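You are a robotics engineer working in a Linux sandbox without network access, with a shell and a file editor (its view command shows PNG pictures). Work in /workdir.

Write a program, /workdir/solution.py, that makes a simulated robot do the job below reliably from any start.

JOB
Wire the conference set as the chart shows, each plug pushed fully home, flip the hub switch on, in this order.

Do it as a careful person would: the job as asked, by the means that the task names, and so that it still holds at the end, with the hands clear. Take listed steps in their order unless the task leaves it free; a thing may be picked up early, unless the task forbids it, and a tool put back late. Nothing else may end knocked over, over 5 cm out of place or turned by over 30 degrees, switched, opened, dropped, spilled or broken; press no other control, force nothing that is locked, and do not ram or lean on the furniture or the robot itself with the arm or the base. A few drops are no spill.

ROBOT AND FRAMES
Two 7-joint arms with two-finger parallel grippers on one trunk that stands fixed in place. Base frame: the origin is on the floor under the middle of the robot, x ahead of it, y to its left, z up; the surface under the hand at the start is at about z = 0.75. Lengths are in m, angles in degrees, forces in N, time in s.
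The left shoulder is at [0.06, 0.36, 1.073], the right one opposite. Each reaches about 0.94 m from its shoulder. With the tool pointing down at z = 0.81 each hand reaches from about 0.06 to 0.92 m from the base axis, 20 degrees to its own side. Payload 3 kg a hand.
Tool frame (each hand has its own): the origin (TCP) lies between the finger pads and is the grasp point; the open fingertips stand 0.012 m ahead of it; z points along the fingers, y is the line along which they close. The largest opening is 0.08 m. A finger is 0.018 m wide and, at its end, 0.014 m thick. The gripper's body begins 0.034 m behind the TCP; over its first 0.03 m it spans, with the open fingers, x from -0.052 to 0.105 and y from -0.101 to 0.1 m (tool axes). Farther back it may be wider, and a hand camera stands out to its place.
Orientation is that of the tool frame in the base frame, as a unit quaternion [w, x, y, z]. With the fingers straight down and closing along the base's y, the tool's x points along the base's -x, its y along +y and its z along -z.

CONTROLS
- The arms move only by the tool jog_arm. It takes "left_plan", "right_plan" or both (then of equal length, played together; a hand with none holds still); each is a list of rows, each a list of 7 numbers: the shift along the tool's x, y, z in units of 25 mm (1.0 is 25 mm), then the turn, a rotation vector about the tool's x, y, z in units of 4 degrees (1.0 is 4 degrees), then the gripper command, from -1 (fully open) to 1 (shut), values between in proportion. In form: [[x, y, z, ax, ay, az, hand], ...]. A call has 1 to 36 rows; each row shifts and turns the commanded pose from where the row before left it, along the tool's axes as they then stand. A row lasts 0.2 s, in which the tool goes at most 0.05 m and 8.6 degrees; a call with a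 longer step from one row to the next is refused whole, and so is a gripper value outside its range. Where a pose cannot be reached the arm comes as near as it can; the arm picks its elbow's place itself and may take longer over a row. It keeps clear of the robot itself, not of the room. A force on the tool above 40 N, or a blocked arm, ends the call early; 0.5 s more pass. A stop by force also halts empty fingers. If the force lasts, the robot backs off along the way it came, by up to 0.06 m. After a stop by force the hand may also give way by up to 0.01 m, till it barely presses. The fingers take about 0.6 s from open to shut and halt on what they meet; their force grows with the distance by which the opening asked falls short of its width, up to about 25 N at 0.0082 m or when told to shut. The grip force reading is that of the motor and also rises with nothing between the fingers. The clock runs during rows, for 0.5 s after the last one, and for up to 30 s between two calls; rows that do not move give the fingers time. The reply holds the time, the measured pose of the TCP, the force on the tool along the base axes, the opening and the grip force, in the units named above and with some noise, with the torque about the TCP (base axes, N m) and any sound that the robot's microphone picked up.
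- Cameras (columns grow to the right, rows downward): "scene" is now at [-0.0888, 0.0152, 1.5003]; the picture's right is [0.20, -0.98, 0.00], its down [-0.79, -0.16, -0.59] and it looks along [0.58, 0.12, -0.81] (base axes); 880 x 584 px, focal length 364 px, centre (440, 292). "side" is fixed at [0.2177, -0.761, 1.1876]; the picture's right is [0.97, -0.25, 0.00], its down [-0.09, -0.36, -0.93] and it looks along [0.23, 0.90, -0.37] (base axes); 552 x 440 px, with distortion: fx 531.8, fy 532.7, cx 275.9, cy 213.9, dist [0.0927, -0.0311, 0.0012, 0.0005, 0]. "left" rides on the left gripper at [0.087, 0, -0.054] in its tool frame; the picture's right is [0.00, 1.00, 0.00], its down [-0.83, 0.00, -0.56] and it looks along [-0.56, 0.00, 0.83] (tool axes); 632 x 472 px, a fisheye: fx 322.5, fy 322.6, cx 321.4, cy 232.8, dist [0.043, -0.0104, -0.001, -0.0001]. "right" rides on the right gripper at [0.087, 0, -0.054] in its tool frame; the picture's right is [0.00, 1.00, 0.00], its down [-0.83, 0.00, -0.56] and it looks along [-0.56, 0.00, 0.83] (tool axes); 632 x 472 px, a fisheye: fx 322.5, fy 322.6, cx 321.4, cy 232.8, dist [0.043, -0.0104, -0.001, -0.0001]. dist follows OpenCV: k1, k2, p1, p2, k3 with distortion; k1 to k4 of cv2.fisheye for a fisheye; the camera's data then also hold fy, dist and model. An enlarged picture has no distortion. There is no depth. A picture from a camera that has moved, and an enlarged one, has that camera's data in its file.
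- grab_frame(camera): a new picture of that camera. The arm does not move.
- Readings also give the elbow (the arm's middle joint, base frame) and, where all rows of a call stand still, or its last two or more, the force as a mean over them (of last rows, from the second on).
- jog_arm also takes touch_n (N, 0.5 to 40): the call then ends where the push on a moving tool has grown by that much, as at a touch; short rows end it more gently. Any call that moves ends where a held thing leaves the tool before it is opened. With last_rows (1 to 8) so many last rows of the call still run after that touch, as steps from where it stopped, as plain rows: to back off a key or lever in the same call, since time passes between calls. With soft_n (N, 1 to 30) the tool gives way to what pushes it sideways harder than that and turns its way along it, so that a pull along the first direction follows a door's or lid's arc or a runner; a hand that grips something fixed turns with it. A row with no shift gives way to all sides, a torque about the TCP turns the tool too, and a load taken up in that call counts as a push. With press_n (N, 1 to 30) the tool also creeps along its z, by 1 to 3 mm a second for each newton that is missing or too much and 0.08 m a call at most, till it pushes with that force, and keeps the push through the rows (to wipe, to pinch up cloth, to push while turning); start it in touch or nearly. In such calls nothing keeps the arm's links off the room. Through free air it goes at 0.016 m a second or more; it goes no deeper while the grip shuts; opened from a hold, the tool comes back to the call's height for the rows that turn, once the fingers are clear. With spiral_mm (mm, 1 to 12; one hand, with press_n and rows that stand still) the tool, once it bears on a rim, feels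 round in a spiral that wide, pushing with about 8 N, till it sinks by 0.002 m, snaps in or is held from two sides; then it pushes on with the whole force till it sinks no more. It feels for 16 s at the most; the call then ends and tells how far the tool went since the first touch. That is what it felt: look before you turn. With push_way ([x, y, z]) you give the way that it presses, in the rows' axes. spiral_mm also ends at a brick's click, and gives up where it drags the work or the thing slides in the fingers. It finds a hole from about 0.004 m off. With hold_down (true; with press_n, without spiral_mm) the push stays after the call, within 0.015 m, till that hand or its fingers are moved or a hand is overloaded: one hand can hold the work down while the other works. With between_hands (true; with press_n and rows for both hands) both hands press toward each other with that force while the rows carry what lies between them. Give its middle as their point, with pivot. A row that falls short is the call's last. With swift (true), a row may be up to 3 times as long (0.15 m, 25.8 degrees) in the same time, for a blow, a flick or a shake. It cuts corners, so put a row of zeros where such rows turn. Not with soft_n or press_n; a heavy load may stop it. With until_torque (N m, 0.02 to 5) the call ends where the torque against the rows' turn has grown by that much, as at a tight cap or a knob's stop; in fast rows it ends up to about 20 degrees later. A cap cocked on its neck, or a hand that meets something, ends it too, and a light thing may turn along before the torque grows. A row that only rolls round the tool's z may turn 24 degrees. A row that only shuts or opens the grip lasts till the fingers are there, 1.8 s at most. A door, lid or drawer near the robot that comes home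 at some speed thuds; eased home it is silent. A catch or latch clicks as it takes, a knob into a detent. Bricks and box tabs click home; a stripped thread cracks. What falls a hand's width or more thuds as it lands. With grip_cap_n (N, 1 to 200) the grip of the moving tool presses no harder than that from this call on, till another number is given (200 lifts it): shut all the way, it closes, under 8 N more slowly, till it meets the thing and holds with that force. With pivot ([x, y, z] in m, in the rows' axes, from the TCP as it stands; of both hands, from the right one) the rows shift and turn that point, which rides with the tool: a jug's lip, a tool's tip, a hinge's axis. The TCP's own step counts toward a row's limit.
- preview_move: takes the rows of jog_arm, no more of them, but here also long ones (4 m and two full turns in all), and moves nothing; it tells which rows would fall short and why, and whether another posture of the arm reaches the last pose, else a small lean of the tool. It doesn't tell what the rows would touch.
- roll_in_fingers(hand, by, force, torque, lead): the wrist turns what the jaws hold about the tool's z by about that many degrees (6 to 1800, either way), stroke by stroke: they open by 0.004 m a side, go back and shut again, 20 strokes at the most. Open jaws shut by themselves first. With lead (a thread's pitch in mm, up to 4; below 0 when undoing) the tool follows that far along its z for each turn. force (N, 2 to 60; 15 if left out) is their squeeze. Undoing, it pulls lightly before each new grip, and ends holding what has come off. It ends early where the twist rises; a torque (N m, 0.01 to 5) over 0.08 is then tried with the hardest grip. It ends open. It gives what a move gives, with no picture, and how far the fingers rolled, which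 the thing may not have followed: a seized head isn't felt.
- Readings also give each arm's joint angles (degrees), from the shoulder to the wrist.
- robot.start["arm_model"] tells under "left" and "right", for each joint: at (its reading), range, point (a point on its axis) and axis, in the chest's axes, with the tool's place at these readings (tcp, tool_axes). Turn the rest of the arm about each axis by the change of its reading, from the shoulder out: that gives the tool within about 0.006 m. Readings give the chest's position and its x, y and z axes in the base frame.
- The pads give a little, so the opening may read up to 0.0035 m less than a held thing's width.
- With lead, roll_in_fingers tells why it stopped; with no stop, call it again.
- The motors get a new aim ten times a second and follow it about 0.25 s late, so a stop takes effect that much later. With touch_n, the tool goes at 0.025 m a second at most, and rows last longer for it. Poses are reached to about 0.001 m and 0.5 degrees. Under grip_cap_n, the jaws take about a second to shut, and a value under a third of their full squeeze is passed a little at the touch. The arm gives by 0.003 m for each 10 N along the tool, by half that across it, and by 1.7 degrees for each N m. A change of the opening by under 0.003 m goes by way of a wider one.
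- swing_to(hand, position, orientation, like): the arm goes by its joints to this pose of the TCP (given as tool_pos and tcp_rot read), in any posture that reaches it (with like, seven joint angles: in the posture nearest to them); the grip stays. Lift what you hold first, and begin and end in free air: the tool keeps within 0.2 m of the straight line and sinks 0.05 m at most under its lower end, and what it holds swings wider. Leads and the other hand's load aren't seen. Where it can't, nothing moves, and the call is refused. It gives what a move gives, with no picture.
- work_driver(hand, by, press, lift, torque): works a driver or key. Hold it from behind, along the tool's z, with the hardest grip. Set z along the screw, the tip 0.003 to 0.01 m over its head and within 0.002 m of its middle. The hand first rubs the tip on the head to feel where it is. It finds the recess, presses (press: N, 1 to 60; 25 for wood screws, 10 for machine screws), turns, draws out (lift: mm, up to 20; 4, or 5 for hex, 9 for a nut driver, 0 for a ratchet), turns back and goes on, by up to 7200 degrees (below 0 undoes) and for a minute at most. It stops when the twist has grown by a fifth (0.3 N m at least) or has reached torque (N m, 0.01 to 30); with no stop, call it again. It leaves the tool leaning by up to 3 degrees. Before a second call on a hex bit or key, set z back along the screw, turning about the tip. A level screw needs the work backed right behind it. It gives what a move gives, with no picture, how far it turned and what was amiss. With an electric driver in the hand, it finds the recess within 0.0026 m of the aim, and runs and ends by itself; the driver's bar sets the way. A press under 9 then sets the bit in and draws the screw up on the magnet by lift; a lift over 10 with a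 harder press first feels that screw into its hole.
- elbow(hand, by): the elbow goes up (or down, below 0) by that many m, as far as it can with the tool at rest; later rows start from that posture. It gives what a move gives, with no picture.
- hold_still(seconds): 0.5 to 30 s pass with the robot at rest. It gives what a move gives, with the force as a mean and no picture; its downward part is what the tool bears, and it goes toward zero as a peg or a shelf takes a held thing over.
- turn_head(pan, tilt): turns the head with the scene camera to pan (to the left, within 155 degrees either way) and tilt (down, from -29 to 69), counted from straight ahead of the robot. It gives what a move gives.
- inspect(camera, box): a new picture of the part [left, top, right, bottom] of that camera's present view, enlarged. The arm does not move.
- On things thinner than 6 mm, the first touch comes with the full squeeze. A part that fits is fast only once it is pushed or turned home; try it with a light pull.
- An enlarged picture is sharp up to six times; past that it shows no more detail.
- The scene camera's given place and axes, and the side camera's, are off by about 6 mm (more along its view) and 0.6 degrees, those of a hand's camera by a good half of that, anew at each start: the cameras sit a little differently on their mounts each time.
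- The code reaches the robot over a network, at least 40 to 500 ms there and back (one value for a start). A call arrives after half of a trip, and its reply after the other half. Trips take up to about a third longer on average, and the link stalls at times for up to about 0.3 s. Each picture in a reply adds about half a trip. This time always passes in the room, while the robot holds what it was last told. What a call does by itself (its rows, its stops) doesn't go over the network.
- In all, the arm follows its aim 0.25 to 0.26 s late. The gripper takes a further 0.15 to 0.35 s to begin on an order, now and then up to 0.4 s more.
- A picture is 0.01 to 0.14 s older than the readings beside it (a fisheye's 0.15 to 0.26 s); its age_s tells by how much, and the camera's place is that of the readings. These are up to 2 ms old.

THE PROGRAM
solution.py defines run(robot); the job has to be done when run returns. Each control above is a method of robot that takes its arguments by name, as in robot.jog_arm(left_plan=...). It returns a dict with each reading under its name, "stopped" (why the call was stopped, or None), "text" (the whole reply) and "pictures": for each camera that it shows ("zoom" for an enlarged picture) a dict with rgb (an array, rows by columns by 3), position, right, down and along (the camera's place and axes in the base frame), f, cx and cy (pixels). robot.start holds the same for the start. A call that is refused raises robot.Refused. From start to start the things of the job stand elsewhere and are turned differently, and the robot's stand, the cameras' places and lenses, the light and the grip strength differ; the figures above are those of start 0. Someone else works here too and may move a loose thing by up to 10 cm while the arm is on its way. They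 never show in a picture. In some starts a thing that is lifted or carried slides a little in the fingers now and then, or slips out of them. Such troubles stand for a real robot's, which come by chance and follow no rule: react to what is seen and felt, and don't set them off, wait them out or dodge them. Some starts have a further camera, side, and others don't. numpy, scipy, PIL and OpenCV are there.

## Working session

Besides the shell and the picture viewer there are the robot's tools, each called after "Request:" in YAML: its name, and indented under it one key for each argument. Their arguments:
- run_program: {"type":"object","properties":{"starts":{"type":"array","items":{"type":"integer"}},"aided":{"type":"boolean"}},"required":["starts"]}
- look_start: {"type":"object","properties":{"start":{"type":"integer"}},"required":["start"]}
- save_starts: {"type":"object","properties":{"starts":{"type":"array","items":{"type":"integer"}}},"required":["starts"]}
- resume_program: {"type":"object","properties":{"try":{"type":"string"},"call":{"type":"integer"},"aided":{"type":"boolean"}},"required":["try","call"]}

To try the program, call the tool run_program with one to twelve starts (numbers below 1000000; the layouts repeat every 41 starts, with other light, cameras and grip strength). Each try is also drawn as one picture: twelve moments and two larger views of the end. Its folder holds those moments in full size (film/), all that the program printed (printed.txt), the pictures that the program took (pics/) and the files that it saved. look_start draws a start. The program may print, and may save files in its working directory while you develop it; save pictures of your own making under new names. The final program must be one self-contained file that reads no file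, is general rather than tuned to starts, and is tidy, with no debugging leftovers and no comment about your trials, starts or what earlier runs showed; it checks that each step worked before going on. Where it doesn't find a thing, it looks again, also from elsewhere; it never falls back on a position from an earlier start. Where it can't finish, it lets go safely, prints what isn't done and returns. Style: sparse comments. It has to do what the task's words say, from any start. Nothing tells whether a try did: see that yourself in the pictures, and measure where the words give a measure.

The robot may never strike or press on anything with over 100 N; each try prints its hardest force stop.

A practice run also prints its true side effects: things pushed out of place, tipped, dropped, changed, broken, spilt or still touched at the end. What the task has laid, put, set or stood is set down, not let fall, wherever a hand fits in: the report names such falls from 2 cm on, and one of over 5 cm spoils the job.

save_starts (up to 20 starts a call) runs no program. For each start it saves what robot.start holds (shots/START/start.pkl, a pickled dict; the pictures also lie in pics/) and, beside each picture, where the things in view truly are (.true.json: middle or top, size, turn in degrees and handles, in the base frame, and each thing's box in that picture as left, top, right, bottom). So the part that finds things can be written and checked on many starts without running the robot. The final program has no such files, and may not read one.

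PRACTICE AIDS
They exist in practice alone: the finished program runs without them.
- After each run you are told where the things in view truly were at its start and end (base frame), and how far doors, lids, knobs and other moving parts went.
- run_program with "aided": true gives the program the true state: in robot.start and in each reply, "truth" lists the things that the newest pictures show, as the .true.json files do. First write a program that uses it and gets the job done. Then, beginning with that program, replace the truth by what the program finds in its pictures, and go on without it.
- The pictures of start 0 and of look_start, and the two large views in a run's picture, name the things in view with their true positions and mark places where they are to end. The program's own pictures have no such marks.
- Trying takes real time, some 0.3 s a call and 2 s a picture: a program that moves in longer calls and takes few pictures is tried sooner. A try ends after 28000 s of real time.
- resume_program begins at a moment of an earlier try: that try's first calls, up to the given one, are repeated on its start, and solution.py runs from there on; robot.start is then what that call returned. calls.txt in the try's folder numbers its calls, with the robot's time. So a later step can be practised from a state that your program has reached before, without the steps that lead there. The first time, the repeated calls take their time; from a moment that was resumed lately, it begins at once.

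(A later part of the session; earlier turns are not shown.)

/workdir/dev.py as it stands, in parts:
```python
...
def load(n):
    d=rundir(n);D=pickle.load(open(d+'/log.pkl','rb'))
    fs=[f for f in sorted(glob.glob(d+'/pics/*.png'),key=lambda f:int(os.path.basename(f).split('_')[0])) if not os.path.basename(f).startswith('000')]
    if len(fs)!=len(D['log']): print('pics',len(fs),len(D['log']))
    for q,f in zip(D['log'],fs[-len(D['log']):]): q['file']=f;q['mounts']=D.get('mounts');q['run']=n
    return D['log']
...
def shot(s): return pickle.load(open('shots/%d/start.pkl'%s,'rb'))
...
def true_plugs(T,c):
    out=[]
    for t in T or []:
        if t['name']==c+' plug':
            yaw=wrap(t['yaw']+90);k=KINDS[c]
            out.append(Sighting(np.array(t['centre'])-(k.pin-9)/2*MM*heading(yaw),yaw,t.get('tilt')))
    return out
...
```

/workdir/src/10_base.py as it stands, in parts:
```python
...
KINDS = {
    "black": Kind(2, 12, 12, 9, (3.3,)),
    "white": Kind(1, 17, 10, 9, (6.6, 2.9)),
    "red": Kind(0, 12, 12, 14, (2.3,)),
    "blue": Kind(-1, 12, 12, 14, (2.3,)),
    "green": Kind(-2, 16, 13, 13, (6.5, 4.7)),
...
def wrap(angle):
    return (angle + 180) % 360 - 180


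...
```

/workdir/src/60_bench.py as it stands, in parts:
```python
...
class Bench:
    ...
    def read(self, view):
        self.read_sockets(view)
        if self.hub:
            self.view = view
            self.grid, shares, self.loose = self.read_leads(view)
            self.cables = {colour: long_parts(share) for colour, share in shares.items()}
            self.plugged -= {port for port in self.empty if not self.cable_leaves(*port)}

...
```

```bash
cd /workdir && cat src/20_mount.py src/30_socket.py src/35_block.py src/40_plug.py
```

```text
MOUNT_PLACE = np.array([0.0866, 0.0, -0.0537])
MOUNT_AXES = np.array([[0.0, -0.827, -0.5622], [1.0, 0.0, 0.0], [0.0, -0.5622, 0.827]])
# Edges of a black finger pad, in mm in the tool frame, y from its gripping face.
PAD_EDGES = np.array([
    [(7, 1.0, 10.6), (7, 8.5, 10.8)],
    [(8.8, 9.12, 7.0), (8.8, 9.06, -4.8)],
    [(7.5, 7.9, -5.7), (-7.8, 7.95, -5.6)],
    [(-8.8, 7.0, -5.6), (-8.8, 0.9, -5.4)],
]) * MM


def fit_mount(picture, opening):
    """Place and axes of a hand camera in its tool frame, from where it sees the finger pads."""
    view = View(picture)
    grey = np.log(view.rgb.mean(2) + 12)
    steps = np.linspace(0, 1, 10)[:, None, None]
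    points = (PAD_EDGES[:, 0] + steps * (PAD_EDGES[:, 1] - PAD_EDGES[:, 0])).reshape(-1, 3) + [0, opening / 2, 0]
    along = np.tile(PAD_EDGES[:, 1] - PAD_EDGES[:, 0], (len(steps), 1)) * 0.01
    points, along = np.vstack([points, points * [1, -1, 1]]), np.vstack([along, along * [-1, 1, -1]])

    def mount(x):
        return MOUNT_PLACE + MOUNT_AXES @ x[:3] * 3 * MM, MOUNT_AXES @ Rotation.from_rotvec(x[3:] * 0.004).as_matrix()

    def seen(x, where):
        place, axes = mount(x)
        return view.to_pixels((where - place) @ axes)

    normals = pixel_normals(seen(np.zeros(6), points), seen(np.zeros(6), points + along))
    span = np.arange(-10, 10.1, 0.6) * MM
    shifts = np.stack(np.meshgrid(span, span, np.arange(-18, 18.1, 1.5) * MM), -1).reshape(-1, 3)
    pixels = seen(np.zeros(6), points - (shifts @ MOUNT_AXES.T)[:, None])
    gap = 0.006 * view.focal[0]
    smooth = cv2.GaussianBlur(grey, (0, 0), gap / 2)
    contrast = view.at_pixels(pixels + gap * normals, smooth) - view.at_pixels(pixels - gap * normals, smooth)
    x = np.r_[shifts[np.tanh(2 * contrast).mean(1).argmax()] / (3 * MM), 0, 0, 0]
    for reach in (8, 4, 3):
        pixels = seen(x, points)
        found = pixels + strongest(*slopes(view, view.rgb.mean(2), pixels, normals, reach))[0][:, None] * normals
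        fit = least_squares(lambda v: np.r_[((seen(v, points) - found) * normals).sum(1), 1.5 * v], x, loss="soft_l1")
        x = fit.x
    return mount(x) if np.mean(np.abs(fit.fun[:-6]) < 1.2) > 0.8 else None



def box_distance(a, b, half_a, half_b, radius):
    da, db = np.abs(a) - half_a + radius, np.abs(b) - half_b + radius
    return np.hypot(np.maximum(da, 0), np.maximum(db, 0)) + np.minimum(np.maximum(da, db), 0) - radius


def face_parts(colour, a, b, soft):
    """Shares of plate, rim and hole at a (sideways) and b (upward), in mm from a socket's middle."""
    size = KINDS[colour].hole
    hole = np.hypot(a, b) - size[0] if len(size) == 1 else box_distance(a, b, *size, 0)
    plate = box_distance(a, b + 1, 13.5, 11.5, 4 if colour == "green" else 2)
    return [0.5 - 0.5 * np.tanh(d / soft) for d in (plate, hole - 0.65, hole)]


def face_template(colour, cell):
    paint = {"black": (30, 30, 28), "white": (122, 122, 116), "red": (125, 25, 22), "blue": (25, 52, 125),
             "green": (25, 88, 38)}[colour]
    a, b = np.meshgrid(np.arange(-18, 18.01, cell), np.arange(15, -15.01, -cell))
    image = np.full(a.shape + (3,), 100.0)
    for share, rgb in zip(face_parts(colour, a, b, cell), (paint, (95, 95, 95), (25, 24, 22))):
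        image += share[..., None] * (np.array(rgb) - image)
    return tones(image)


def scan_sockets(view, colour, point, yaws, half_width, half_height, cell=0.75):
    """Likely sockets of this colour around a point at socket height, best first."""
    template = face_template(colour, cell)
    a, b = np.meshgrid(np.arange(-half_width / MM - 18, half_width / MM + 18, cell),
                       np.arange(half_height / MM + 15, -half_height / MM - 15, -cell))
    rows, columns = (n // 2 for n in template.shape[:2])
    energy = ((template - template.mean((0, 1))) ** 2).sum()
    found = []
    for yaw in yaws:
        grid = point + (a[..., None] * heading(yaw + 90) + b[..., None] * UP) * MM
        image = tones(view.sample(grid, cell * MM))
        gain = cv2.matchTemplate(image, template, cv2.TM_CCOEFF) / energy
        score = cv2.matchTemplate(image, template, cv2.TM_CCOEFF_NORMED) * np.clip(gain / 0.4, 0, 1)
        for i, j in zip(*np.nonzero((score > 0.45) & (score == ndimage.maximum_filter(score, 15)))):
            if view.shows(grid[i + rows, j + columns]):
                found.append(Sighting(view.slide_to(grid[i + rows, j + columns], point[2]), yaw, float(score[i, j])))
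    return distinct(found, 20 * MM)


def distinct(things, gap):
    kept = []
    for thing in sorted(things, key=lambda t: -t.score):
        if all(np.linalg.norm(thing.point[:2] - other.point[:2]) > gap for other in kept):
            kept.append(thing)
    return kept


def fit_socket(view, colour, guess):
    """Refines a socket's place and heading; the score is the share of the picture that the model explains."""
    a, b = np.meshgrid(np.arange(-17, 17.01, 0.4), np.arange(-15.5, 14, 0.4))
    soft = max(0.35, 1.5 * np.linalg.norm(guess.point - view.position) / view.focal[0] / MM)
    point, yaw = guess.point, guess.yaw
    for blur in (1.2, 0.3):
        grid = point + (a[..., None] * heading(yaw + 90) + b[..., None] * UP) * MM
        seen = ndimage.minimum_filter(view.shows(grid), 1 + 2 * int(blur / 0.3))
        if seen.mean() < 0.3:
            return guess._replace(score=0.0)
        colours = cv2.GaussianBlur(view.sample(grid, 0.4 * MM), (0, 0), blur / 0.4)[seen].astype(float)
        rays, level = grid[seen] - view.position, np.stack([np.ones_like(a), a, b], -1)[seen]

        def misfit(x):
            middle, way = point + [x[0] * MM, x[1] * MM, 0], heading(yaw + x[2])
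            hits = (view.position - middle + rays * ((middle - view.position) @ way / (rays @ way))[:, None]) / MM
            parts = face_parts(colour, hits @ np.cross(UP, way), hits[:, 2], np.hypot(soft, 1.2 * blur))
            basis = np.column_stack([level, *parts, parts[0] * level[:, 1], parts[0] * level[:, 2]])
            return (colours - basis @ np.linalg.solve(basis.T @ basis + 1e-3 * np.eye(8), basis.T @ colours)).ravel()

        fit = least_squares(misfit, np.zeros(3), method="lm", x_scale=[1, 1, 3], max_nfev=40, ftol=1e-4)
        point, yaw = point + [fit.x[0] * MM, fit.x[1] * MM, 0], yaw + fit.x[2]
    plain = colours - level @ np.linalg.lstsq(level, colours, rcond=None)[0]
    return Sighting(point, yaw, 1 - (fit.fun ** 2).sum() / ((plain ** 2).sum() + 1e-6))


def foot_heading(view, socket):
    """Heading of a device from the dark line where its front meets the table."""
    a, b = np.arange(-26, 26.1, 0.5), np.arange(-37, -26, 0.2)
    way = heading(socket.yaw)
    grid = socket.point + (a[:, None, None] * np.cross(UP, way) + b[:, None] * UP) * MM
    grey = ndimage.gaussian_filter(tones(view.sample(grid, 0.2 * MM))[..., 0], (1.5, 2), order=(0, 1), mode="nearest")
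    heights, strength = strongest(-grey, b)
    tilts, levels = (g.reshape(-1, 1) for g in np.meshgrid(np.arange(-0.1, 0.1, 0.004), b))
    near = (np.abs(heights - levels - tilts * a) < 0.25) & (strength > 0.02)
    near = near[near.sum(1).argmax()]
    if near.sum() < 45:
        return socket.yaw
    line = np.polyfit(a[near], heights[near], 1)
    right, left = (view.slide_to(socket.point + (s * np.cross(UP, way) + np.polyval(line, s) * UP) * MM,
                                 socket.point[2] - SOCKET_HEIGHT) for s in (-26, 26))
    return np.degrees(np.arctan2(right[0] - left[0], left[1] - right[1]))


def find_socket(view, colour, guess, half_width=15 * MM, half_height=12 * MM):
    for rough in scan_sockets(view, colour, guess.point, guess.yaw + np.array([-12, 0, 12]), half_width, half_height)[:2]:
        socket = fit_socket(view, colour, rough)
        if rough.score > 0.6 and socket.score > 0.8:
            return socket._replace(yaw=foot_heading(view, socket))
    return None


BLOCK_SIZE = np.array([88, 76, 56]) * MM
BLOCK_SLOT = 0.39


def level_grid(middle, yaw, half_length, half_width, cell):
    """Points of a level patch; rows run along the heading, columns to its left."""
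    a, b = np.meshgrid(*(np.arange(-int(h / cell), int(h / cell) + 1) * cell for h in (half_length, half_width)),
                       indexing="ij")
    return middle + a[..., None] * heading(yaw) + b[..., None] * heading(yaw + 90)


def block_template(cell):
    """The power block's top: a light label with a title, the voltage and small print."""
    a, b, _ = np.moveaxis(level_grid(np.zeros(3), 0, 0.040, 0.034, cell), -1, 0) / MM
    patches = [(0, 0, 30, 27.5, 0.35), (20.5, 0, 2.2, 22, -0.35), (5.5, 12, 4, 11, -0.3), (-15.5, 1.5, 8.5, 21.5, -0.1)]
    return sum(tone * (0.5 - 0.5 * np.tanh(box_distance(a - at_a, b - at_b, half_a, half_b, 0) * MM / cell))
               for at_a, at_b, half_a, half_b, tone in patches).astype(np.float32)


def edges(grey, blur):
    return np.tanh(np.stack([ndimage.gaussian_filter(grey, blur, order=o, mode="nearest") for o in ((1, 0), (0, 1))],
                            -1) * blur * 10)


def find_block(view, middle, reach, yaws):
    """Middle of the power block's top, its heading and how well it matches."""
    best = Sighting(middle, 0.0, -1.0)
    for cell in (2 * MM, 0.5 * MM):
        template, best = edges(block_template(cell), 2 * MM / cell), best._replace(score=-1.0)
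        rows, columns = (n // 2 for n in template.shape[:2])
        for yaw in yaws:
            grid = level_grid(middle, yaw, reach + 0.04, reach + 0.034, cell)
            image = edges(tones(view.sample(grid, 3 * MM))[..., 0], 2 * MM / cell)
            gain = cv2.matchTemplate(image, template, cv2.TM_CCOEFF) / (template.var() * template.size)
            score = cv2.matchTemplate(image, template, cv2.TM_CCOEFF_NORMED) * np.clip(gain / 0.4, 0, 1)
            i, j = np.unravel_index(score.argmax(), score.shape)
            if score[i, j] > best.score:
                best = Sighting(grid[i + rows, j + columns], yaw, float(score[i, j]))
        middle, reach, yaws = best.point, 5 * MM, best.yaw + np.arange(-5, 5.1, 0.5)
    return best


def disc(width, cell):
    return cv2.getStructuringElement(cv2.MORPH_ELLIPSE, (int(width / cell) | 1,) * 2)


def ramp(value, low, high):
    return np.clip((value - low) / (high - low), 0, 1).astype(np.float32)


def lead_shares(view, grid, cell):
    """How much each point of a level grid looks like a part of each lead."""
    rgb = view.sample(grid, cell)
    shown = view.shows(grid)
    light, red, blue = np.moveaxis(tones(rgb * 100 / np.median(rgb[shown if shown.any() else ~shown] + 1, axis=0)), -1, 0)
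    grey = ramp(np.hypot(red, blue), 0.45, 0.25) * shown
    pale = (light + 1.5 * blue * grey).astype(np.float32)
    thin, wide = disc(7 * MM, cell), disc(30 * MM, cell)
    floor = cv2.morphologyEx(cv2.morphologyEx(pale, cv2.MORPH_CLOSE, thin), cv2.MORPH_OPEN, wide)
    ceiling = cv2.morphologyEx(cv2.morphologyEx(light, cv2.MORPH_OPEN, thin), cv2.MORPH_CLOSE, wide)
    fringe = cv2.dilate(ramp(blue, 0.35, 0.6), disc(6 * MM, cell))
    return {"black": ramp(ceiling - light, 0.4, 0.8) * grey, "white": ramp(pale - floor, 0.12, 0.4) * grey * (1 - fringe),
            "red": ramp(red, 0.3, 0.8) * shown, "blue": ramp(blue, 0.35, 0.8) * shown,
            "green": ramp(-red - np.maximum(blue, 0), 0.25, 0.6) * shown}


def plug_parts(colour):
    """Corners of a plug's body, its boot and the start of its cable; x is ahead, from the body's middle."""
    half = np.array([HALF_BODY / MM, KINDS[colour].width / 2, KINDS[colour].height / 2])
    body = np.vstack([box_corners(*[(-h, h) for h in half - 1.2 * (1 - axis)]) for axis in np.eye(3)])
    rings = [[(x, r * np.cos(t), r * np.sin(t)) for t in np.arange(8) * np.pi / 4]
             for x, r in ((-14, 4.5), (-23, 3.2), (-23, 2.1), (-33, 2.1))]
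    return [body * MM, np.vstack(rings[:2]) * MM, np.vstack(rings[2:]) * MM]


def silhouette(view, parts, point, yaw, cell):
    """What a level plug covers, in this view, of the level grid around its middle."""
    half = int(PLUG_RADIUS / cell)
    image = np.zeros((6 * half + 3,) * 2, np.float32)
    for part in parts:
        cells = (view.slide_to(point + part @ frame(yaw).T, point[2]) - point)[:, 1::-1] / cell + half
        cv2.fillConvexPoly(image, cv2.convexHull(np.round(48 * cells + 16).astype(np.int32)), 1, shift=4)
    return cv2.resize(image, (2 * half + 1,) * 2, interpolation=cv2.INTER_AREA)


def plug_template(view, colour, point, yaw, cell):
    """Weights that reward a plug's outline, as this view sees it, and nothing like it close around."""
    inside = silhouette(view, plug_parts(colour), point, yaw, cell)
    around = cv2.dilate(inside, disc(7 * MM, cell)) - inside
    return inside / inside.sum() - around / around.sum()


def match_plugs(view, colour, grid, cell, share):
    """Plugs of this colour on a level grid, best first."""
    body = cv2.GaussianBlur(share, (0, 0), 5 * MM / cell)
    peaks = np.argwhere((body > 0.35) & (body == ndimage.maximum_filter(body, int(0.016 / cell))))
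    play = int(0.012 / cell)
    margin = int(PLUG_RADIUS / cell) + play
    padded = np.pad(share, margin)
    found = []
    for i, j in sorted(peaks, key=lambda p: -body[tuple(p)])[:12]:
        patch = padded[i:i + 2 * margin + 1, j:j + 2 * margin + 1]

        def match(yaw):
            score = cv2.matchTemplate(patch, plug_template(view, colour, grid[i, j], yaw, cell), cv2.TM_CCORR)
            shift = np.array(np.unravel_index(score.argmax(), score.shape)) - play
            return Sighting(grid[i, j] + np.r_[shift, 0] * cell, wrap(yaw), float(score.max()))

        rough = max(map(match, range(-180, 180, 12)), key=lambda s: s.score)
        found.append(max(map(match, range(rough.yaw - 8, rough.yaw + 9)), key=lambda s: s.score))
    return distinct(found, 18 * MM)


def likeness(rgb, colour):
    """Rises where a picture passes from its surroundings onto a plug of this colour."""
    light, red, blue = np.moveaxis(tones(rgb), -1, 0)
    return {"black": -1.5 * light, "white": 2 * light, "red": red, "blue": blue, "green": -red}[colour]


def fit_plug(view, colour, guess, reach):
    """Refines a level plug's place and heading by its outline and scores it by its colour."""
    best, turns = guess, np.arange(-16, 17, 4)
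    # The shaded back of a white plug can't be told from the table.
    for cell, rear in ((0.7 * MM, -1), (0.3 * MM, -9 * MM if colour == "white" else -1)):
        middle, yaws, best = best.point, best.yaw + turns, best._replace(score=-1.0)
        near = level_grid(np.zeros(3), 0, PLUG_RADIUS, PLUG_RADIUS, cell)
        grid = level_grid(middle, 0, reach + PLUG_RADIUS, reach + PLUG_RADIUS, cell)
        image = edges(likeness(view.sample(grid, cell), colour), 1.0) * view.shows(grid)[..., None]
        for yaw in yaws:
            template = edges(0.1 * silhouette(view, plug_parts(colour)[:2], middle, yaw, cell), 1.0)
            template[near @ heading(yaw) < rear] = 0
            score = cv2.matchTemplate(image, template, cv2.TM_CCORR) / np.abs(template).sum()
            i, j = np.unravel_index(score.argmax(), score.shape)
            if score[i, j] > best.score:
                best = Sighting(grid[i + len(near) // 2, j + len(near) // 2], wrap(yaw), score[i, j])
        reach, turns = 7 * MM, np.arange(-3, 3.1, 0.5)
    share = lead_shares(view, level_grid(best.point, 0, PLUG_RADIUS, PLUG_RADIUS, MM), MM)[colour]
    return best._replace(score=float((share * plug_template(view, colour, best.point, best.yaw, MM)).sum()))
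```

```bash
cd /workdir && cat dev.py mont.py tr.sh ik2.py; ls runs shots; ls runs/010* | head -30
```

```text
import pickle,time,glob,os,sys,json
from PIL import Image
from mont import mont
for f in sorted(glob.glob('src/[0-9]*.py')): exec(compile(open(f).read(),f,'exec'))
np.set_printoptions(precision=4,suppress=True,linewidth=200)
def rundir(n): return sorted(glob.glob('runs/%03d_*'%n))[0] if isinstance(n,int) else n
def load(n):
    d=rundir(n);D=pickle.load(open(d+'/log.pkl','rb'))
    fs=[f for f in sorted(glob.glob(d+'/pics/*.png'),key=lambda f:int(os.path.basename(f).split('_')[0])) if not os.path.basename(f).startswith('000')]
    if len(fs)!=len(D['log']): print('pics',len(fs),len(D['log']))
    for q,f in zip(D['log'],fs[-len(D['log']):]): q['file']=f;q['mounts']=D.get('mounts');q['run']=n
    return D['log']
def rgb(q): return np.array(Image.open(q['file']).convert('RGB'))
def view(q):
    p=dict(q['pic'],rgb=rgb(q));h=q['cam']
    if h not in('left','right'): return View(p)
    R=View(p).axes@MOUNT_AXES.T;m=q['mounts'][h]
    return View(p,np.array(q['read'][h+'_tool_pos'])+R@m[0],R@m[1])
def label(im,t):
    im=np.ascontiguousarray(im);cv2.putText(im,str(t),(4,18),0,0.6,(255,255,0),2);return im
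def show(Q,cols=4,scale=0.7,out='v/a.png'):
    mont([label(rgb(q),'%s %s'%(q['n'],q['tag'])) for q in Q],out,cols,scale=scale)
def shot(s): return pickle.load(open('shots/%d/start.pkl'%s,'rb'))
def start_view(S,h):
    p=S['pictures'][h];m=fit_mount(p,S[h+'_opening']) or (MOUNT_PLACE,MOUNT_AXES)
    R=View(p).axes@MOUNT_AXES.T
    return View(p,np.array(S[h+'_tool_pos'])+R@m[0],R@m[1])
def u8(im,g=1): return np.ascontiguousarray(np.clip(im*g,0,255).astype(np.uint8))
def true_plugs(T,c):
    out=[]
    for t in T or []:
        if t['name']==c+' plug':
            yaw=wrap(t['yaw']+90);k=KINDS[c]
            out.append(Sighting(np.array(t['centre'])-(k.pin-9)/2*MM*heading(yaw),yaw,t.get('tilt')))
    return out
def fake_arm(q):
    h=q['cam'];a=Arm.__new__(Arm);a.side=h;a.reply=q['read'];a.mount=q['mounts'][h];return a
def view(q):
    p=dict(q['pic'],rgb=rgb(q))
    return fake_arm(q).view_of(p) if q['cam'] in('left','right') else View(p)
def gam(im,g=0.6): return u8(255*(np.clip(im,0,255)/255.)**g)
def shim(sh): return u8(np.stack([sh['white']+sh['red']+0.6*sh['black'],sh['white']+sh['green']+0.6*sh['black'],sh['white']+sh['blue']],-1)[::-1,::-1],255)
import sys
from PIL import Image
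def mont(files,out,cols,box=None,scale=1):
    ims=[Image.open(f).convert('RGB') if isinstance(f,str) else Image.fromarray(f) for f in files]
    if box: ims=[i.crop(box) for i in ims]
    if scale!=1: ims=[i.resize((int(i.width*scale),int(i.height*scale)),Image.LANCZOS) for i in ims]
    w=max(i.width for i in ims);h=max(i.height for i in ims)
    rows=(len(ims)+cols-1)//cols
    M=Image.new('RGB',(w*cols,h*rows))
    for k,i in enumerate(ims): M.paste(i,((k%cols)*w,(k//cols)*h))
    M.save(out)
#!/bin/bash
# tr.sh rundir from to
awk -v a=$2 -v b=$3 '/^#/{n=substr($1,2)+0} n>=a && n<=b' runs/$1*/trace.txt | sed -E 's/the (left|right) tool went since the first touch:/went/; s/stopped in row ([0-9]+) \((left|right) hand\):/row\1/; s/the force on the tool passed its limit at/LIMIT/; s/; the commanded pose.*//; s/\(the readings.*//; s/it sank and bears again, or is held from two sides/sank/; s/hardest press of base, trunk or arm so far:/HP/; s/ +/ /g' | cut -c1-200
exec(open('dev.py').read())
S=shot(2);LK={h:Linkage(S['arm_model'][h],S['chest position']) for h in('left','right')}
for h in LK:
    q=LK[h].solve(np.array([0,20,0,130,0,20,0.]),np.array([0.5,0,0.8]),tool_axes(10),20);print(h,q.round())
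def path(g,yaw,pitch,sy,syaw):
    R=tool_axes(yaw,pitch);R0=tool_axes(0,pitch);st=np.array([0.515,sy+(-0.045 if g[1]<sy else 0.045),0.86])
    return [(g+0.08*UP,R),(g,R),(at_height(g,0.825),R),(np.array([min(g[0],0.49),g[1],0.825]),R0),(st-[0.025,0,0.01],R0),(st,R0),(np.array([0.54,sy,0.791]),tool_axes(syaw,pitch)),(np.array([0.57,sy,0.791]),tool_axes(syaw,pitch))]
for x,y in product((0.40,0.5),(-0.35,-0.25,-0.12)):
    o=[]
    for yaw in (-45,-15,10,35):
        t=time.time();e,q=LK['right'].easiest_posture(path(np.array([x,y,0.765]),yaw,29,-0.31,0),0.53);o.append('%.2f %s'%(e,q[[0,1,2,4,5]].round().astype(int)))
    print(x,y,*o)
print(time.time()-t)
for mid,x,y in product((0.013,0.11),(0.42,0.51),(-0.17,0.0)):
    o=[]
    for yaw in (-30,0,30):
        e,q=LK['left'].easiest_posture(path(np.array([x,y+mid,0.765]),yaw,20,mid+0.29,-7),mid+0.517);o.append('%.2f %s'%(e,q[[0,1,2,4,5]].round().astype(int)))
    print(mid,x,y,*o)
for mid,yaw in product((0.013,0.11),(-30,0,45)):
    e,q=LK['left'].easiest_posture(path(np.array([0.46,0.385+mid,0.765]),yaw,0,mid+0.39,0),mid+0.517);print(round(e,2),q.round(),end='')
runs:
002_start0
003_start3
004_start3
005_start3
006_start3
007_start3
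007_start7
008_start15
008_start7
009_start41
009_start43
009_start46
009_start50
009_start52
009_start54
009_start56
009_start58
010_start43
011_start43

shots:
0
1
10
11
12
13
14
15
16
17
18
19
2
3
4
5
6
7
8
9
calls.txt
film
film.png
log.pkl
pics
printed.txt
solution.py
trace.txt
```

View /workdir/start0/pics/000_scene.png

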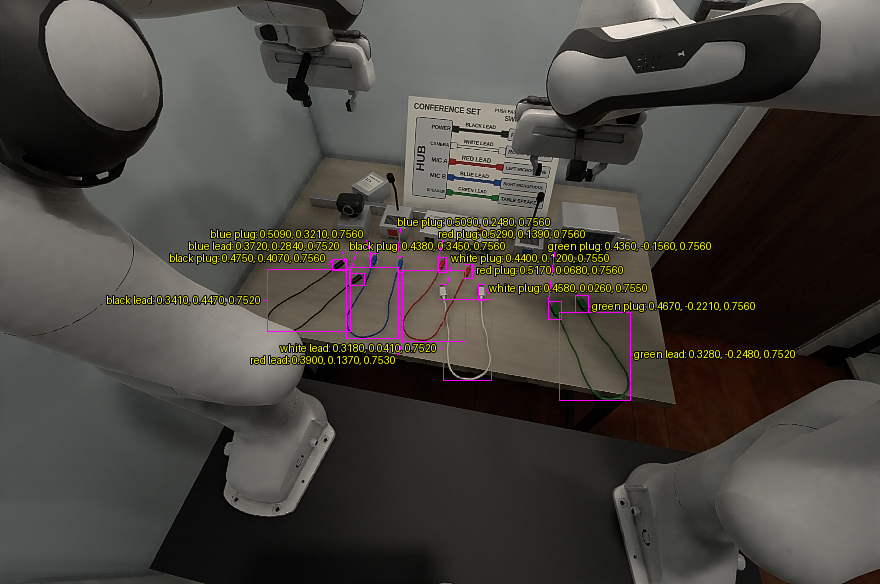

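View /workdir/runs/010_start43/film.png

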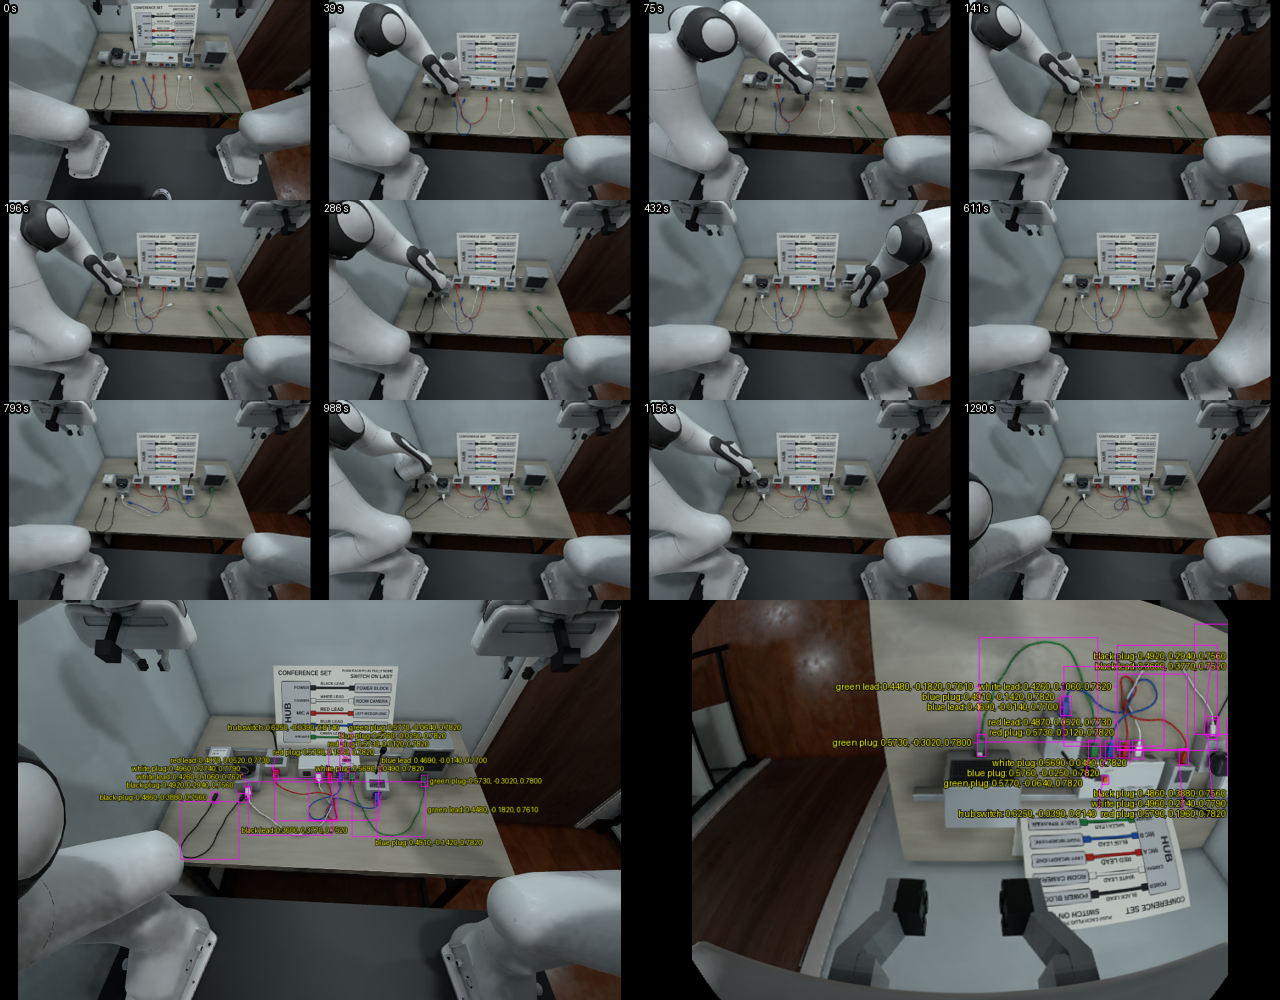

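```bash
cd /workdir && ./tr.sh 010 0 75; cat src/x2.py; cat runs/011*/printed.txt | head -40
```

```text
#1 2.2 l rest [ 449.6 350.9 1220. ] F [0.9, 0.3, -0.7] w 0.0297 [ 3 -31 -1 127 0 84 2]
#2 4.9 r rest [ 449.6 -348.2 1220.4] F [0.3, 0.1, -0.3] w 0.0303 [ 2 -31 -1 127 0 84 2]
#3 6.0 l prepare [ 449.3 351.1 1220. ] F [-0.7, 0.7, -0.4] w 0.0297 
#5 8.0 r prepare [ 449.4 -348.3 1221.1] F [0.1, 0.2, 0.0] w 0.0303 
 > bench 9 plugged 0 empty 10 [2, 2, 2, 2, 2]
 > lead_order ('red', 'white', 'green', 'blue', 'black')
 > best_grip red device Grip(l [490. 68.] yaw 3 p8 roll 0 style [0.019, 0.0, 0.0] entry [0. 0. 0.] hold [-19. 0. -0.])
#12 20.2 l pick_up [490.1 67. 840.9] F [0.2, -0.2, -0.5] w 0.0187 
 > fit_plug red S([493.9 67.3] 1.0 0.85)
 > best_grip red device Grip(l [489. 67.] yaw 1 p8 roll 0 style [0.019, 0.0, 0.0] entry [0. 0. 0.] hold [-19. 0. -0.])
#14 22.8 l set_fingers [489.7 65.9 778.9] F [0.4, -0.5, 0.6] w 0.0187 
#15 23.8 l set_fingers [489.5 67.2 778.6] F [0.0, 0.9, -0.3] w 0.0187 
#16 26.5 l set_fingers [487.8 68.2 763.6] F [-0.4, 1.2, -0.4] w 0.0187 row9 LIMIT 40 N 
#17 27.6 l set_fingers [487.7 68.2 764.8] F [-0.5, 0.6, 0.4] w 0.0187 
#18 28.9 l pick_up [487.7 68.2 764.7] F [-0.1, -0.2, 0.0] w 0.0115 
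 > pick_up red device Grip(l [489. 67.] yaw 1 p8 roll 0 style [0.019, 0.0, 0.0] entry [0. 0. 0.] hold [-19. 0. 8.])
#19 31.0 l lift [488.1 68.6 824.3] F [-0.6, -1.3, -0.2] w 0.0115 
 > holds red True
#21 33.8 l sight_socket [532.3 154.3 860. ] F [0.2, 0.2, 0.2] w 0.0115 
 > find_socket red S([591.8 197.5] 1.6 0.99)
 > holds red True
#24 37.3 l push_home [554.2 195.1 790.2] F [0.1, -0.5, -0.3] w 0.0115 
#25 38.4 l push_home [554.2 197.5 790.9] F [0.4, -0.6, 0.5] w 0.0115 
#26 39.5 l push_home [554. 197.1 789.9] F [0.6, -0.7, -0.6] w 0.0115 
#27 40.5 l push_home [554. 197.3 790.8] F [0.4, 0.0, -0.6] w 0.0115 
#28 41.6 l push_home [553.8 196.2 791.1] F [0.8, 0.9, -0.3] w 0.0115 
#29 47.0 l push_home [573.8 199.5 791.3] F [-0.7, 0.1, 0.3] w 0.0115 [ 4 28 11 132 -26 16 40] went [0.0074, 0.0025, 0.0004] heard: snap row3 sank
#30 49.1 l push_home [570.7 199.1 791.3] F [2.6, 0.5, -1.7] w 0.0115 
#31 50.6 l push_home [571.2 198.9 791.4] F [-5.0, -0.3, 0.2] w 0.0115 
 > push_home red True
#32 52.7 l let_go [571.3 198.9 791.3] F [-0.1, 0.2, -0.4] w 0.019 
#33 54.4 l let_go [544. 198.6 850.9] F [1.0, 0.1, -0.7] w 0.019 
#34 57.4 l rest [ 452.8 369.1 1218.7] F [0.4, -0.5, 0.0] w 0.03 [ -8 -30 5 126 2 84 -4]
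 > bench 35 plugged 1 empty 9 [2, 2, 1, 2, 2]
 > best_grip red hub Grip(l [494. -4.] yaw 0 p0 roll 0 style [0.017, 0.0, 0.0] entry [0. 0. 0.] hold [-17. 0. -0.])
#36 63.0 l pick_up [496. -4.1 845.7] F [-0.6, -0.1, -0.6] w 0.0194 
 > fit_plug red S([495.5 -4.9] 0.0 0.85)
 > best_grip red hub Grip(l [492. -5.] yaw 0 p0 roll 0 style [0.017, 0.0, 0.0] entry [0. 0. 0.] hold [-17. 0. -0.])
#38 65.5 l set_fingers [493.7 -5.9 778.6] F [0.1, -0.4, -0.1] w 0.0194 
#39 66.6 l set_fingers [492.6 -5. 778.4] F [-0.5, -0.1, -1.2] w 0.0194 
#40 69.6 l set_fingers [491.7 -4.4 762.4] F [0.1, 0.0, -0.5] w 0.0194 touch
#41 70.8 l set_fingers [491.6 -4.3 763.9] F [-0.2, -0.2, -0.3] w 0.0194 
#42 72.1 l pick_up [491.7 -4.3 763.9] F [-0.9, -0.3, 0.1] w 0.0113 
 > pick_up red hub Grip(l [492. -5.] yaw 0 p0 roll 0 style [0.017, 0.0, 0.0] entry [0. 0. 0.] hold [-17. 0. 7.7])
#43 74.2 l lift [490.1 -3.8 825.7] F [-0.1, -0.3, -0.8] w 0.0113 
 > holds red True
#45 76.7 l sight_socket [514.7 -26.3 859.6] F [-0.9, 0.1, -0.3] w 0.0113 
 > find_socket red S([575.5 16.5] -1.1 0.99)
 > holds red True
#48 80.2 l push_home [537.8 17. 789.4] F [-0.1, 0.2, -0.9] w 0.0113 
#49 87.7 l push_home [557.4 16.4 789.7] F [-0.2, 0.0, 0.0] w 0.0113 [ 13 38 21 112 -23 35 49] went [0.0069, -0.0007, 0.0004] heard: snap row3 sank
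#50 89.6 l push_home [556.4 16.6 789.8] F [9.4, -3.0, -1.9] w 0.0113 
#51 90.9 l push_home [556.4 16.5 789.9] F [-2.2, 0.6, 0.5] w 0.0113 
 > push_home red True
#52 92.4 l let_go [557.4 16.4 789.8] F [-0.2, -0.1, -0.9] w 0.0191 
#53 94.1 l let_go [527.9 17.6 849.6] F [-0.1, -0.5, -0.1] w 0.0191 
#54 97.4 l rest [ 448.3 365.5 1219.7] F [-0.4, 0.0, 0.4] w 0.0302 [-10 -31 7 127 3 84 -4]
 > bench 55 plugged 2 empty 8 [2, 2, 0, 2, 2]
 > lead_order ('white', 'green', 'blue', 'black')
 > best_grip white device Grip(l [491. -95.] yaw -3 p8 roll 0 style [0.019, 0.0, 0.0] entry [0. 0. 0.] hold [-19. 0. -0.])
#56 103.1 l pick_up [491.9 -95.7 844.1] F [0.5, 0.4, 0.3] w 0.024 
 > fit_plug white S([494.7 -96.3] -3.0 0.76)
 > best_grip white device Grip(l [490. -96.] yaw -3 p8 roll 0 style [0.019, 0.0, 0.0] entry [0. 0. 0.] hold [-19. 0. -0.])
#58 105.5 l set_fingers [491.2 -95.6 779. ] F [-1.3, -0.9, 0.2] w 0.024 
#59 106.6 l set_fingers [490.4 -96.3 778.9] F [-0.1, -0.5, 0.1] w 0.024 
#60 109.7 l set_fingers [488. -96.6 763.6] F [0.3, 0.6, -0.4] w 0.024 touch
#61 110.8 l set_fingers [488. -96.7 764.9] F [0.4, -1.0, -0.1] w 0.024 
#62 112.2 l pick_up [488. -96.7 764.8] F [0.9, 0.3, -0.5] w 0.0164 
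 > pick_up white device Grip(l [490. -96.] yaw -3 p8 roll 0 style [0.019, 0.0, 0.0] entry [0. 0. 0.] hold [-19. 0. 9.1])
#63 114.3 l lift [488.6 -96.5 825.6] F [-0.3, -0.7, 0.2] w 0.0164 
 > holds white True
#65 119.5 l sight_socket [512.8 264.7 860.6] F [-0.2, -0.2, -1.0] w 0.0164 
 > find_socket white S([571.7 307. ] -7.3 0.99)
 > holds white True
#68 122.9 l push_home [539.2 311.2 791.7] F [0.2, -0.2, 0.3] w 0.0164 
#69 128.0 l push_home [564.1 304.8 792.3] F [-3.0, 0.0, -1.0] w 0.0163 [-16 26 16 139 -38 7 27] went [0.0199, -0.0055, 0.0002] row3 sank
#70 129.9 l push_home [560.2 306.4 791.6] F [0.0, 0.1, -3.1] w 0.0163 
#71 140.8 l push_home [567.3 297.9 793.3] F [-2.6, 0.5, -2.6] w 0.0163 [-18 26 18 139 -36 6 25] went [0.0042, -0.007, 0.0019] row3 sank
#72 142.7 l push_home [564.5 299.3 793.3] F [0.9, -0.2, -3.0] w 0.0163 
#73 144.5 l push_home [547.5 301.6 792.7] F [0.8, -0.5, -4.0] w 0.0163 
#74 146.0 l push_home [536.7 302.7 835. ] F [-1.0, 0.8, -0.1] w 0.0163 
 > push_home white False
#75 148.1 l sight_socket [509.9 262.5 859.2] F [0.3, -0.4, 0.0] w 0.0163 
 > find_socket white None
LIMIT_BAD=9
def dev_work(job):
    L,R=job.arms;rb=job.robot
    job.rest(L)
    R.go([0.42,-0.15,1.36],tool_axes(72),width=0.03,step=0.048)
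    rb.turn_head(pan=-18,tilt=8)
    w=View(rb.grab_frame(camera='scene')['pictures']['scene'])
    for yaw in (72,140):
        R.go(R.aim,tool_axes(yaw),still=1)
        zoom(rb,'scene',w,w.project(R.position+box_corners([0],(-0.16,0.16),(-0.02,0.2))))
    R.follow([(np.array([0.45,-0.3,1.1]),tool_axes(0)),(np.array([0.50,-0.32,0.86]),tool_axes(0,16)),(np.array([0.53,-0.32,0.792]),tool_axes(0,16))],width=0.015,step=0.048)
    R.shift([0.06,0,0],step=0.004,touch_n=13)
    for y,p in ((-0.32,16),(-0.32,8),(-0.32,24),(-0.32,32),(-0.21,16),(-0.17,16)):
        R.follow([(np.array([0.535,R.aim[1],0.792]),tool_axes(0,p)),(np.array([0.54,y,0.792]),tool_axes(0,p))],step=0.02)
        R.shift([0.035,0,0],step=0.003,touch_n=2.5);print(y,p,R.position,R.joints.round(),R.reply['right_elbow'])
    R.go([0.52,-0.3,0.86],tool_axes(0,8),width=0.06,still=1)
    g=Sighting(np.array([0.59,-0.32,0.782]),0,0);print(find_socket(R.look(g.point,0.06),'green',g,0.03,0.02))
-0.32 16 [ 0.5401 -0.3193  0.792 ] [  7.  23.  -8. 146. -36.  -6.  36.] [0.2613, -0.3489, 1.3295]
-0.32 8 [ 0.5364 -0.32    0.7953] [ -9.  21.   8. 145. -32.   5.  30.] [0.2494, -0.3751, 1.3413]
-0.32 24 [ 0.5498 -0.3206  0.7917] [ 27.  29. -28. 146. -35. -20.  40.] [0.2694, -0.2994, 1.3143]
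-0.32 32 [ 0.5581 -0.3193  0.7918] [ 28.  32. -25. 149. -16. -30.  25.] [0.2826, -0.2814, 1.2984]
-0.21 16 [ 0.5612 -0.2108  0.7933] [ 25.  26. -10. 140. -20.  -1.  37.] [0.2576, -0.2847, 1.3216]
-0.17 16 [ 0.5634 -0.1686  0.7912] [ 31.  28. -12. 137. -18.   2.  40.] [0.2551, -0.2605, 1.3173]
None
Not done: black lead at the device, black lead at the hub, white lead at the device, white lead at the hub, red lead at the device, red lead at the hub, blue lead at the device, blue lead at the hub, green lead at the device, green lead at the hub, hub switch
clock 49.3 calls 25
```

```bash
cd /workdir && cat > t2.py <<'E'
exec(open('dev.py').read())
S=shot(2);print(np.array(S['arm_model']['left']['range']).T)
for s in range(20):
    T={}
    for f in glob.glob('shots/%d/**/*.true.json'%s,recursive=True):
        J=json.load(open(f))
        for t in (J if isinstance(J,list) else J['things']):
            T[(t['name'],tuple(np.round(t.get('centre',t.get('top',[0,0,0])),3)))]=t
    if s==0: print({k[0] for k in T})
    o=[]
    for n in ('power','camera','left mic','hub','right mic','speaker'):
        for k,t in T.items():
            if n in k[0] and 'switch' not in k[0]: o.append('%s %.0f/%.0f'%(n[:3],k[1][0]*1000,wrap(t['yaw']+90)))
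    p=[]
    for c in KINDS:
        P=true_plugs(list(T.values()),c);p.append(c[:3]+' '+' '.join('%.0f,%.0f,%.0f'%(q.point[0]*100,q.point[1]*100,q.yaw) for q in P) if c in('white','green') else '')
    print(s,*o,'|',*p)
E
python t2.py
```

```text
[[-164.  -99. -164.    6. -164.  -33. -209.]
 [ 164.   99.  164.  174.  164.  179.  119.]]
{'green lead', 'blue lead', 'blue plug', 'red plug', 'white lead', 'green plug', 'black plug', 'black lead', 'red lead', 'hub switch', 'white plug'}
0 |  whi 44,12,19 46,3,8   gre 43,-16,26 47,-22,26
1 |  whi 45,-5,31 50,-11,32   gre 43,-21,-21 41,-28,-22
2 |  whi 50,-10,-3 49,-17,-3   gre 40,-27,28 44,-33,28
3 |  whi 47,-16,27 50,-22,27   gre 48,-28,30 52,-35,30
4 |  whi 51,-8,5 50,-16,2   gre 44,-27,-4 43,-34,-4
5 |  whi 46,-8,1 46,-15,1   gre 48,-26,32 52,-32,32
6 |  whi 54,-5,-20 51,-11,-21   gre 52,-23,-25 49,-29,-25
7 |  whi 52,-14,-18 50,-21,-19   gre 47,-30,-28 44,-36,-28
8 |  whi 48,-6,-5 47,-13,-5   gre 42,-25,18 44,-31,18
9 |  whi 38,-1,23 42,-8,20   gre 50,-30,-14 48,-37,-14
10 |  whi 43,-0,-6 42,-8,-6   gre 52,-16,0 52,-23,0
11 |  whi 54,-9,1 54,-16,1   gre 43,-27,-3 43,-34,-3
12 |  whi 46,0,5 47,-8,10   gre 47,-22,-31 43,-28,-31
13 |  whi 44,-8,-11 44,-15,-20   gre 50,-27,-7 49,-34,-7
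14 |  whi 39,1,6 41,-6,9   gre 49,-23,23 51,-30,23
15 |  whi 43,-6,-26 41,-13,-22   gre 50,-31,-17 48,-38,-17
16 |  whi 48,-14,-27 45,-20,-27   gre 46,-25,-10 45,-32,-10
17 |  whi 49,-8,14 51,-15,12   gre 46,-23,-7 45,-30,-13
18 |  whi 53,-9,4 54,-17,4   gre 51,-26,10 52,-33,10
19 |  whi 50,-14,-11 48,-21,-13   gre 44,-26,23 46,-33,23
```

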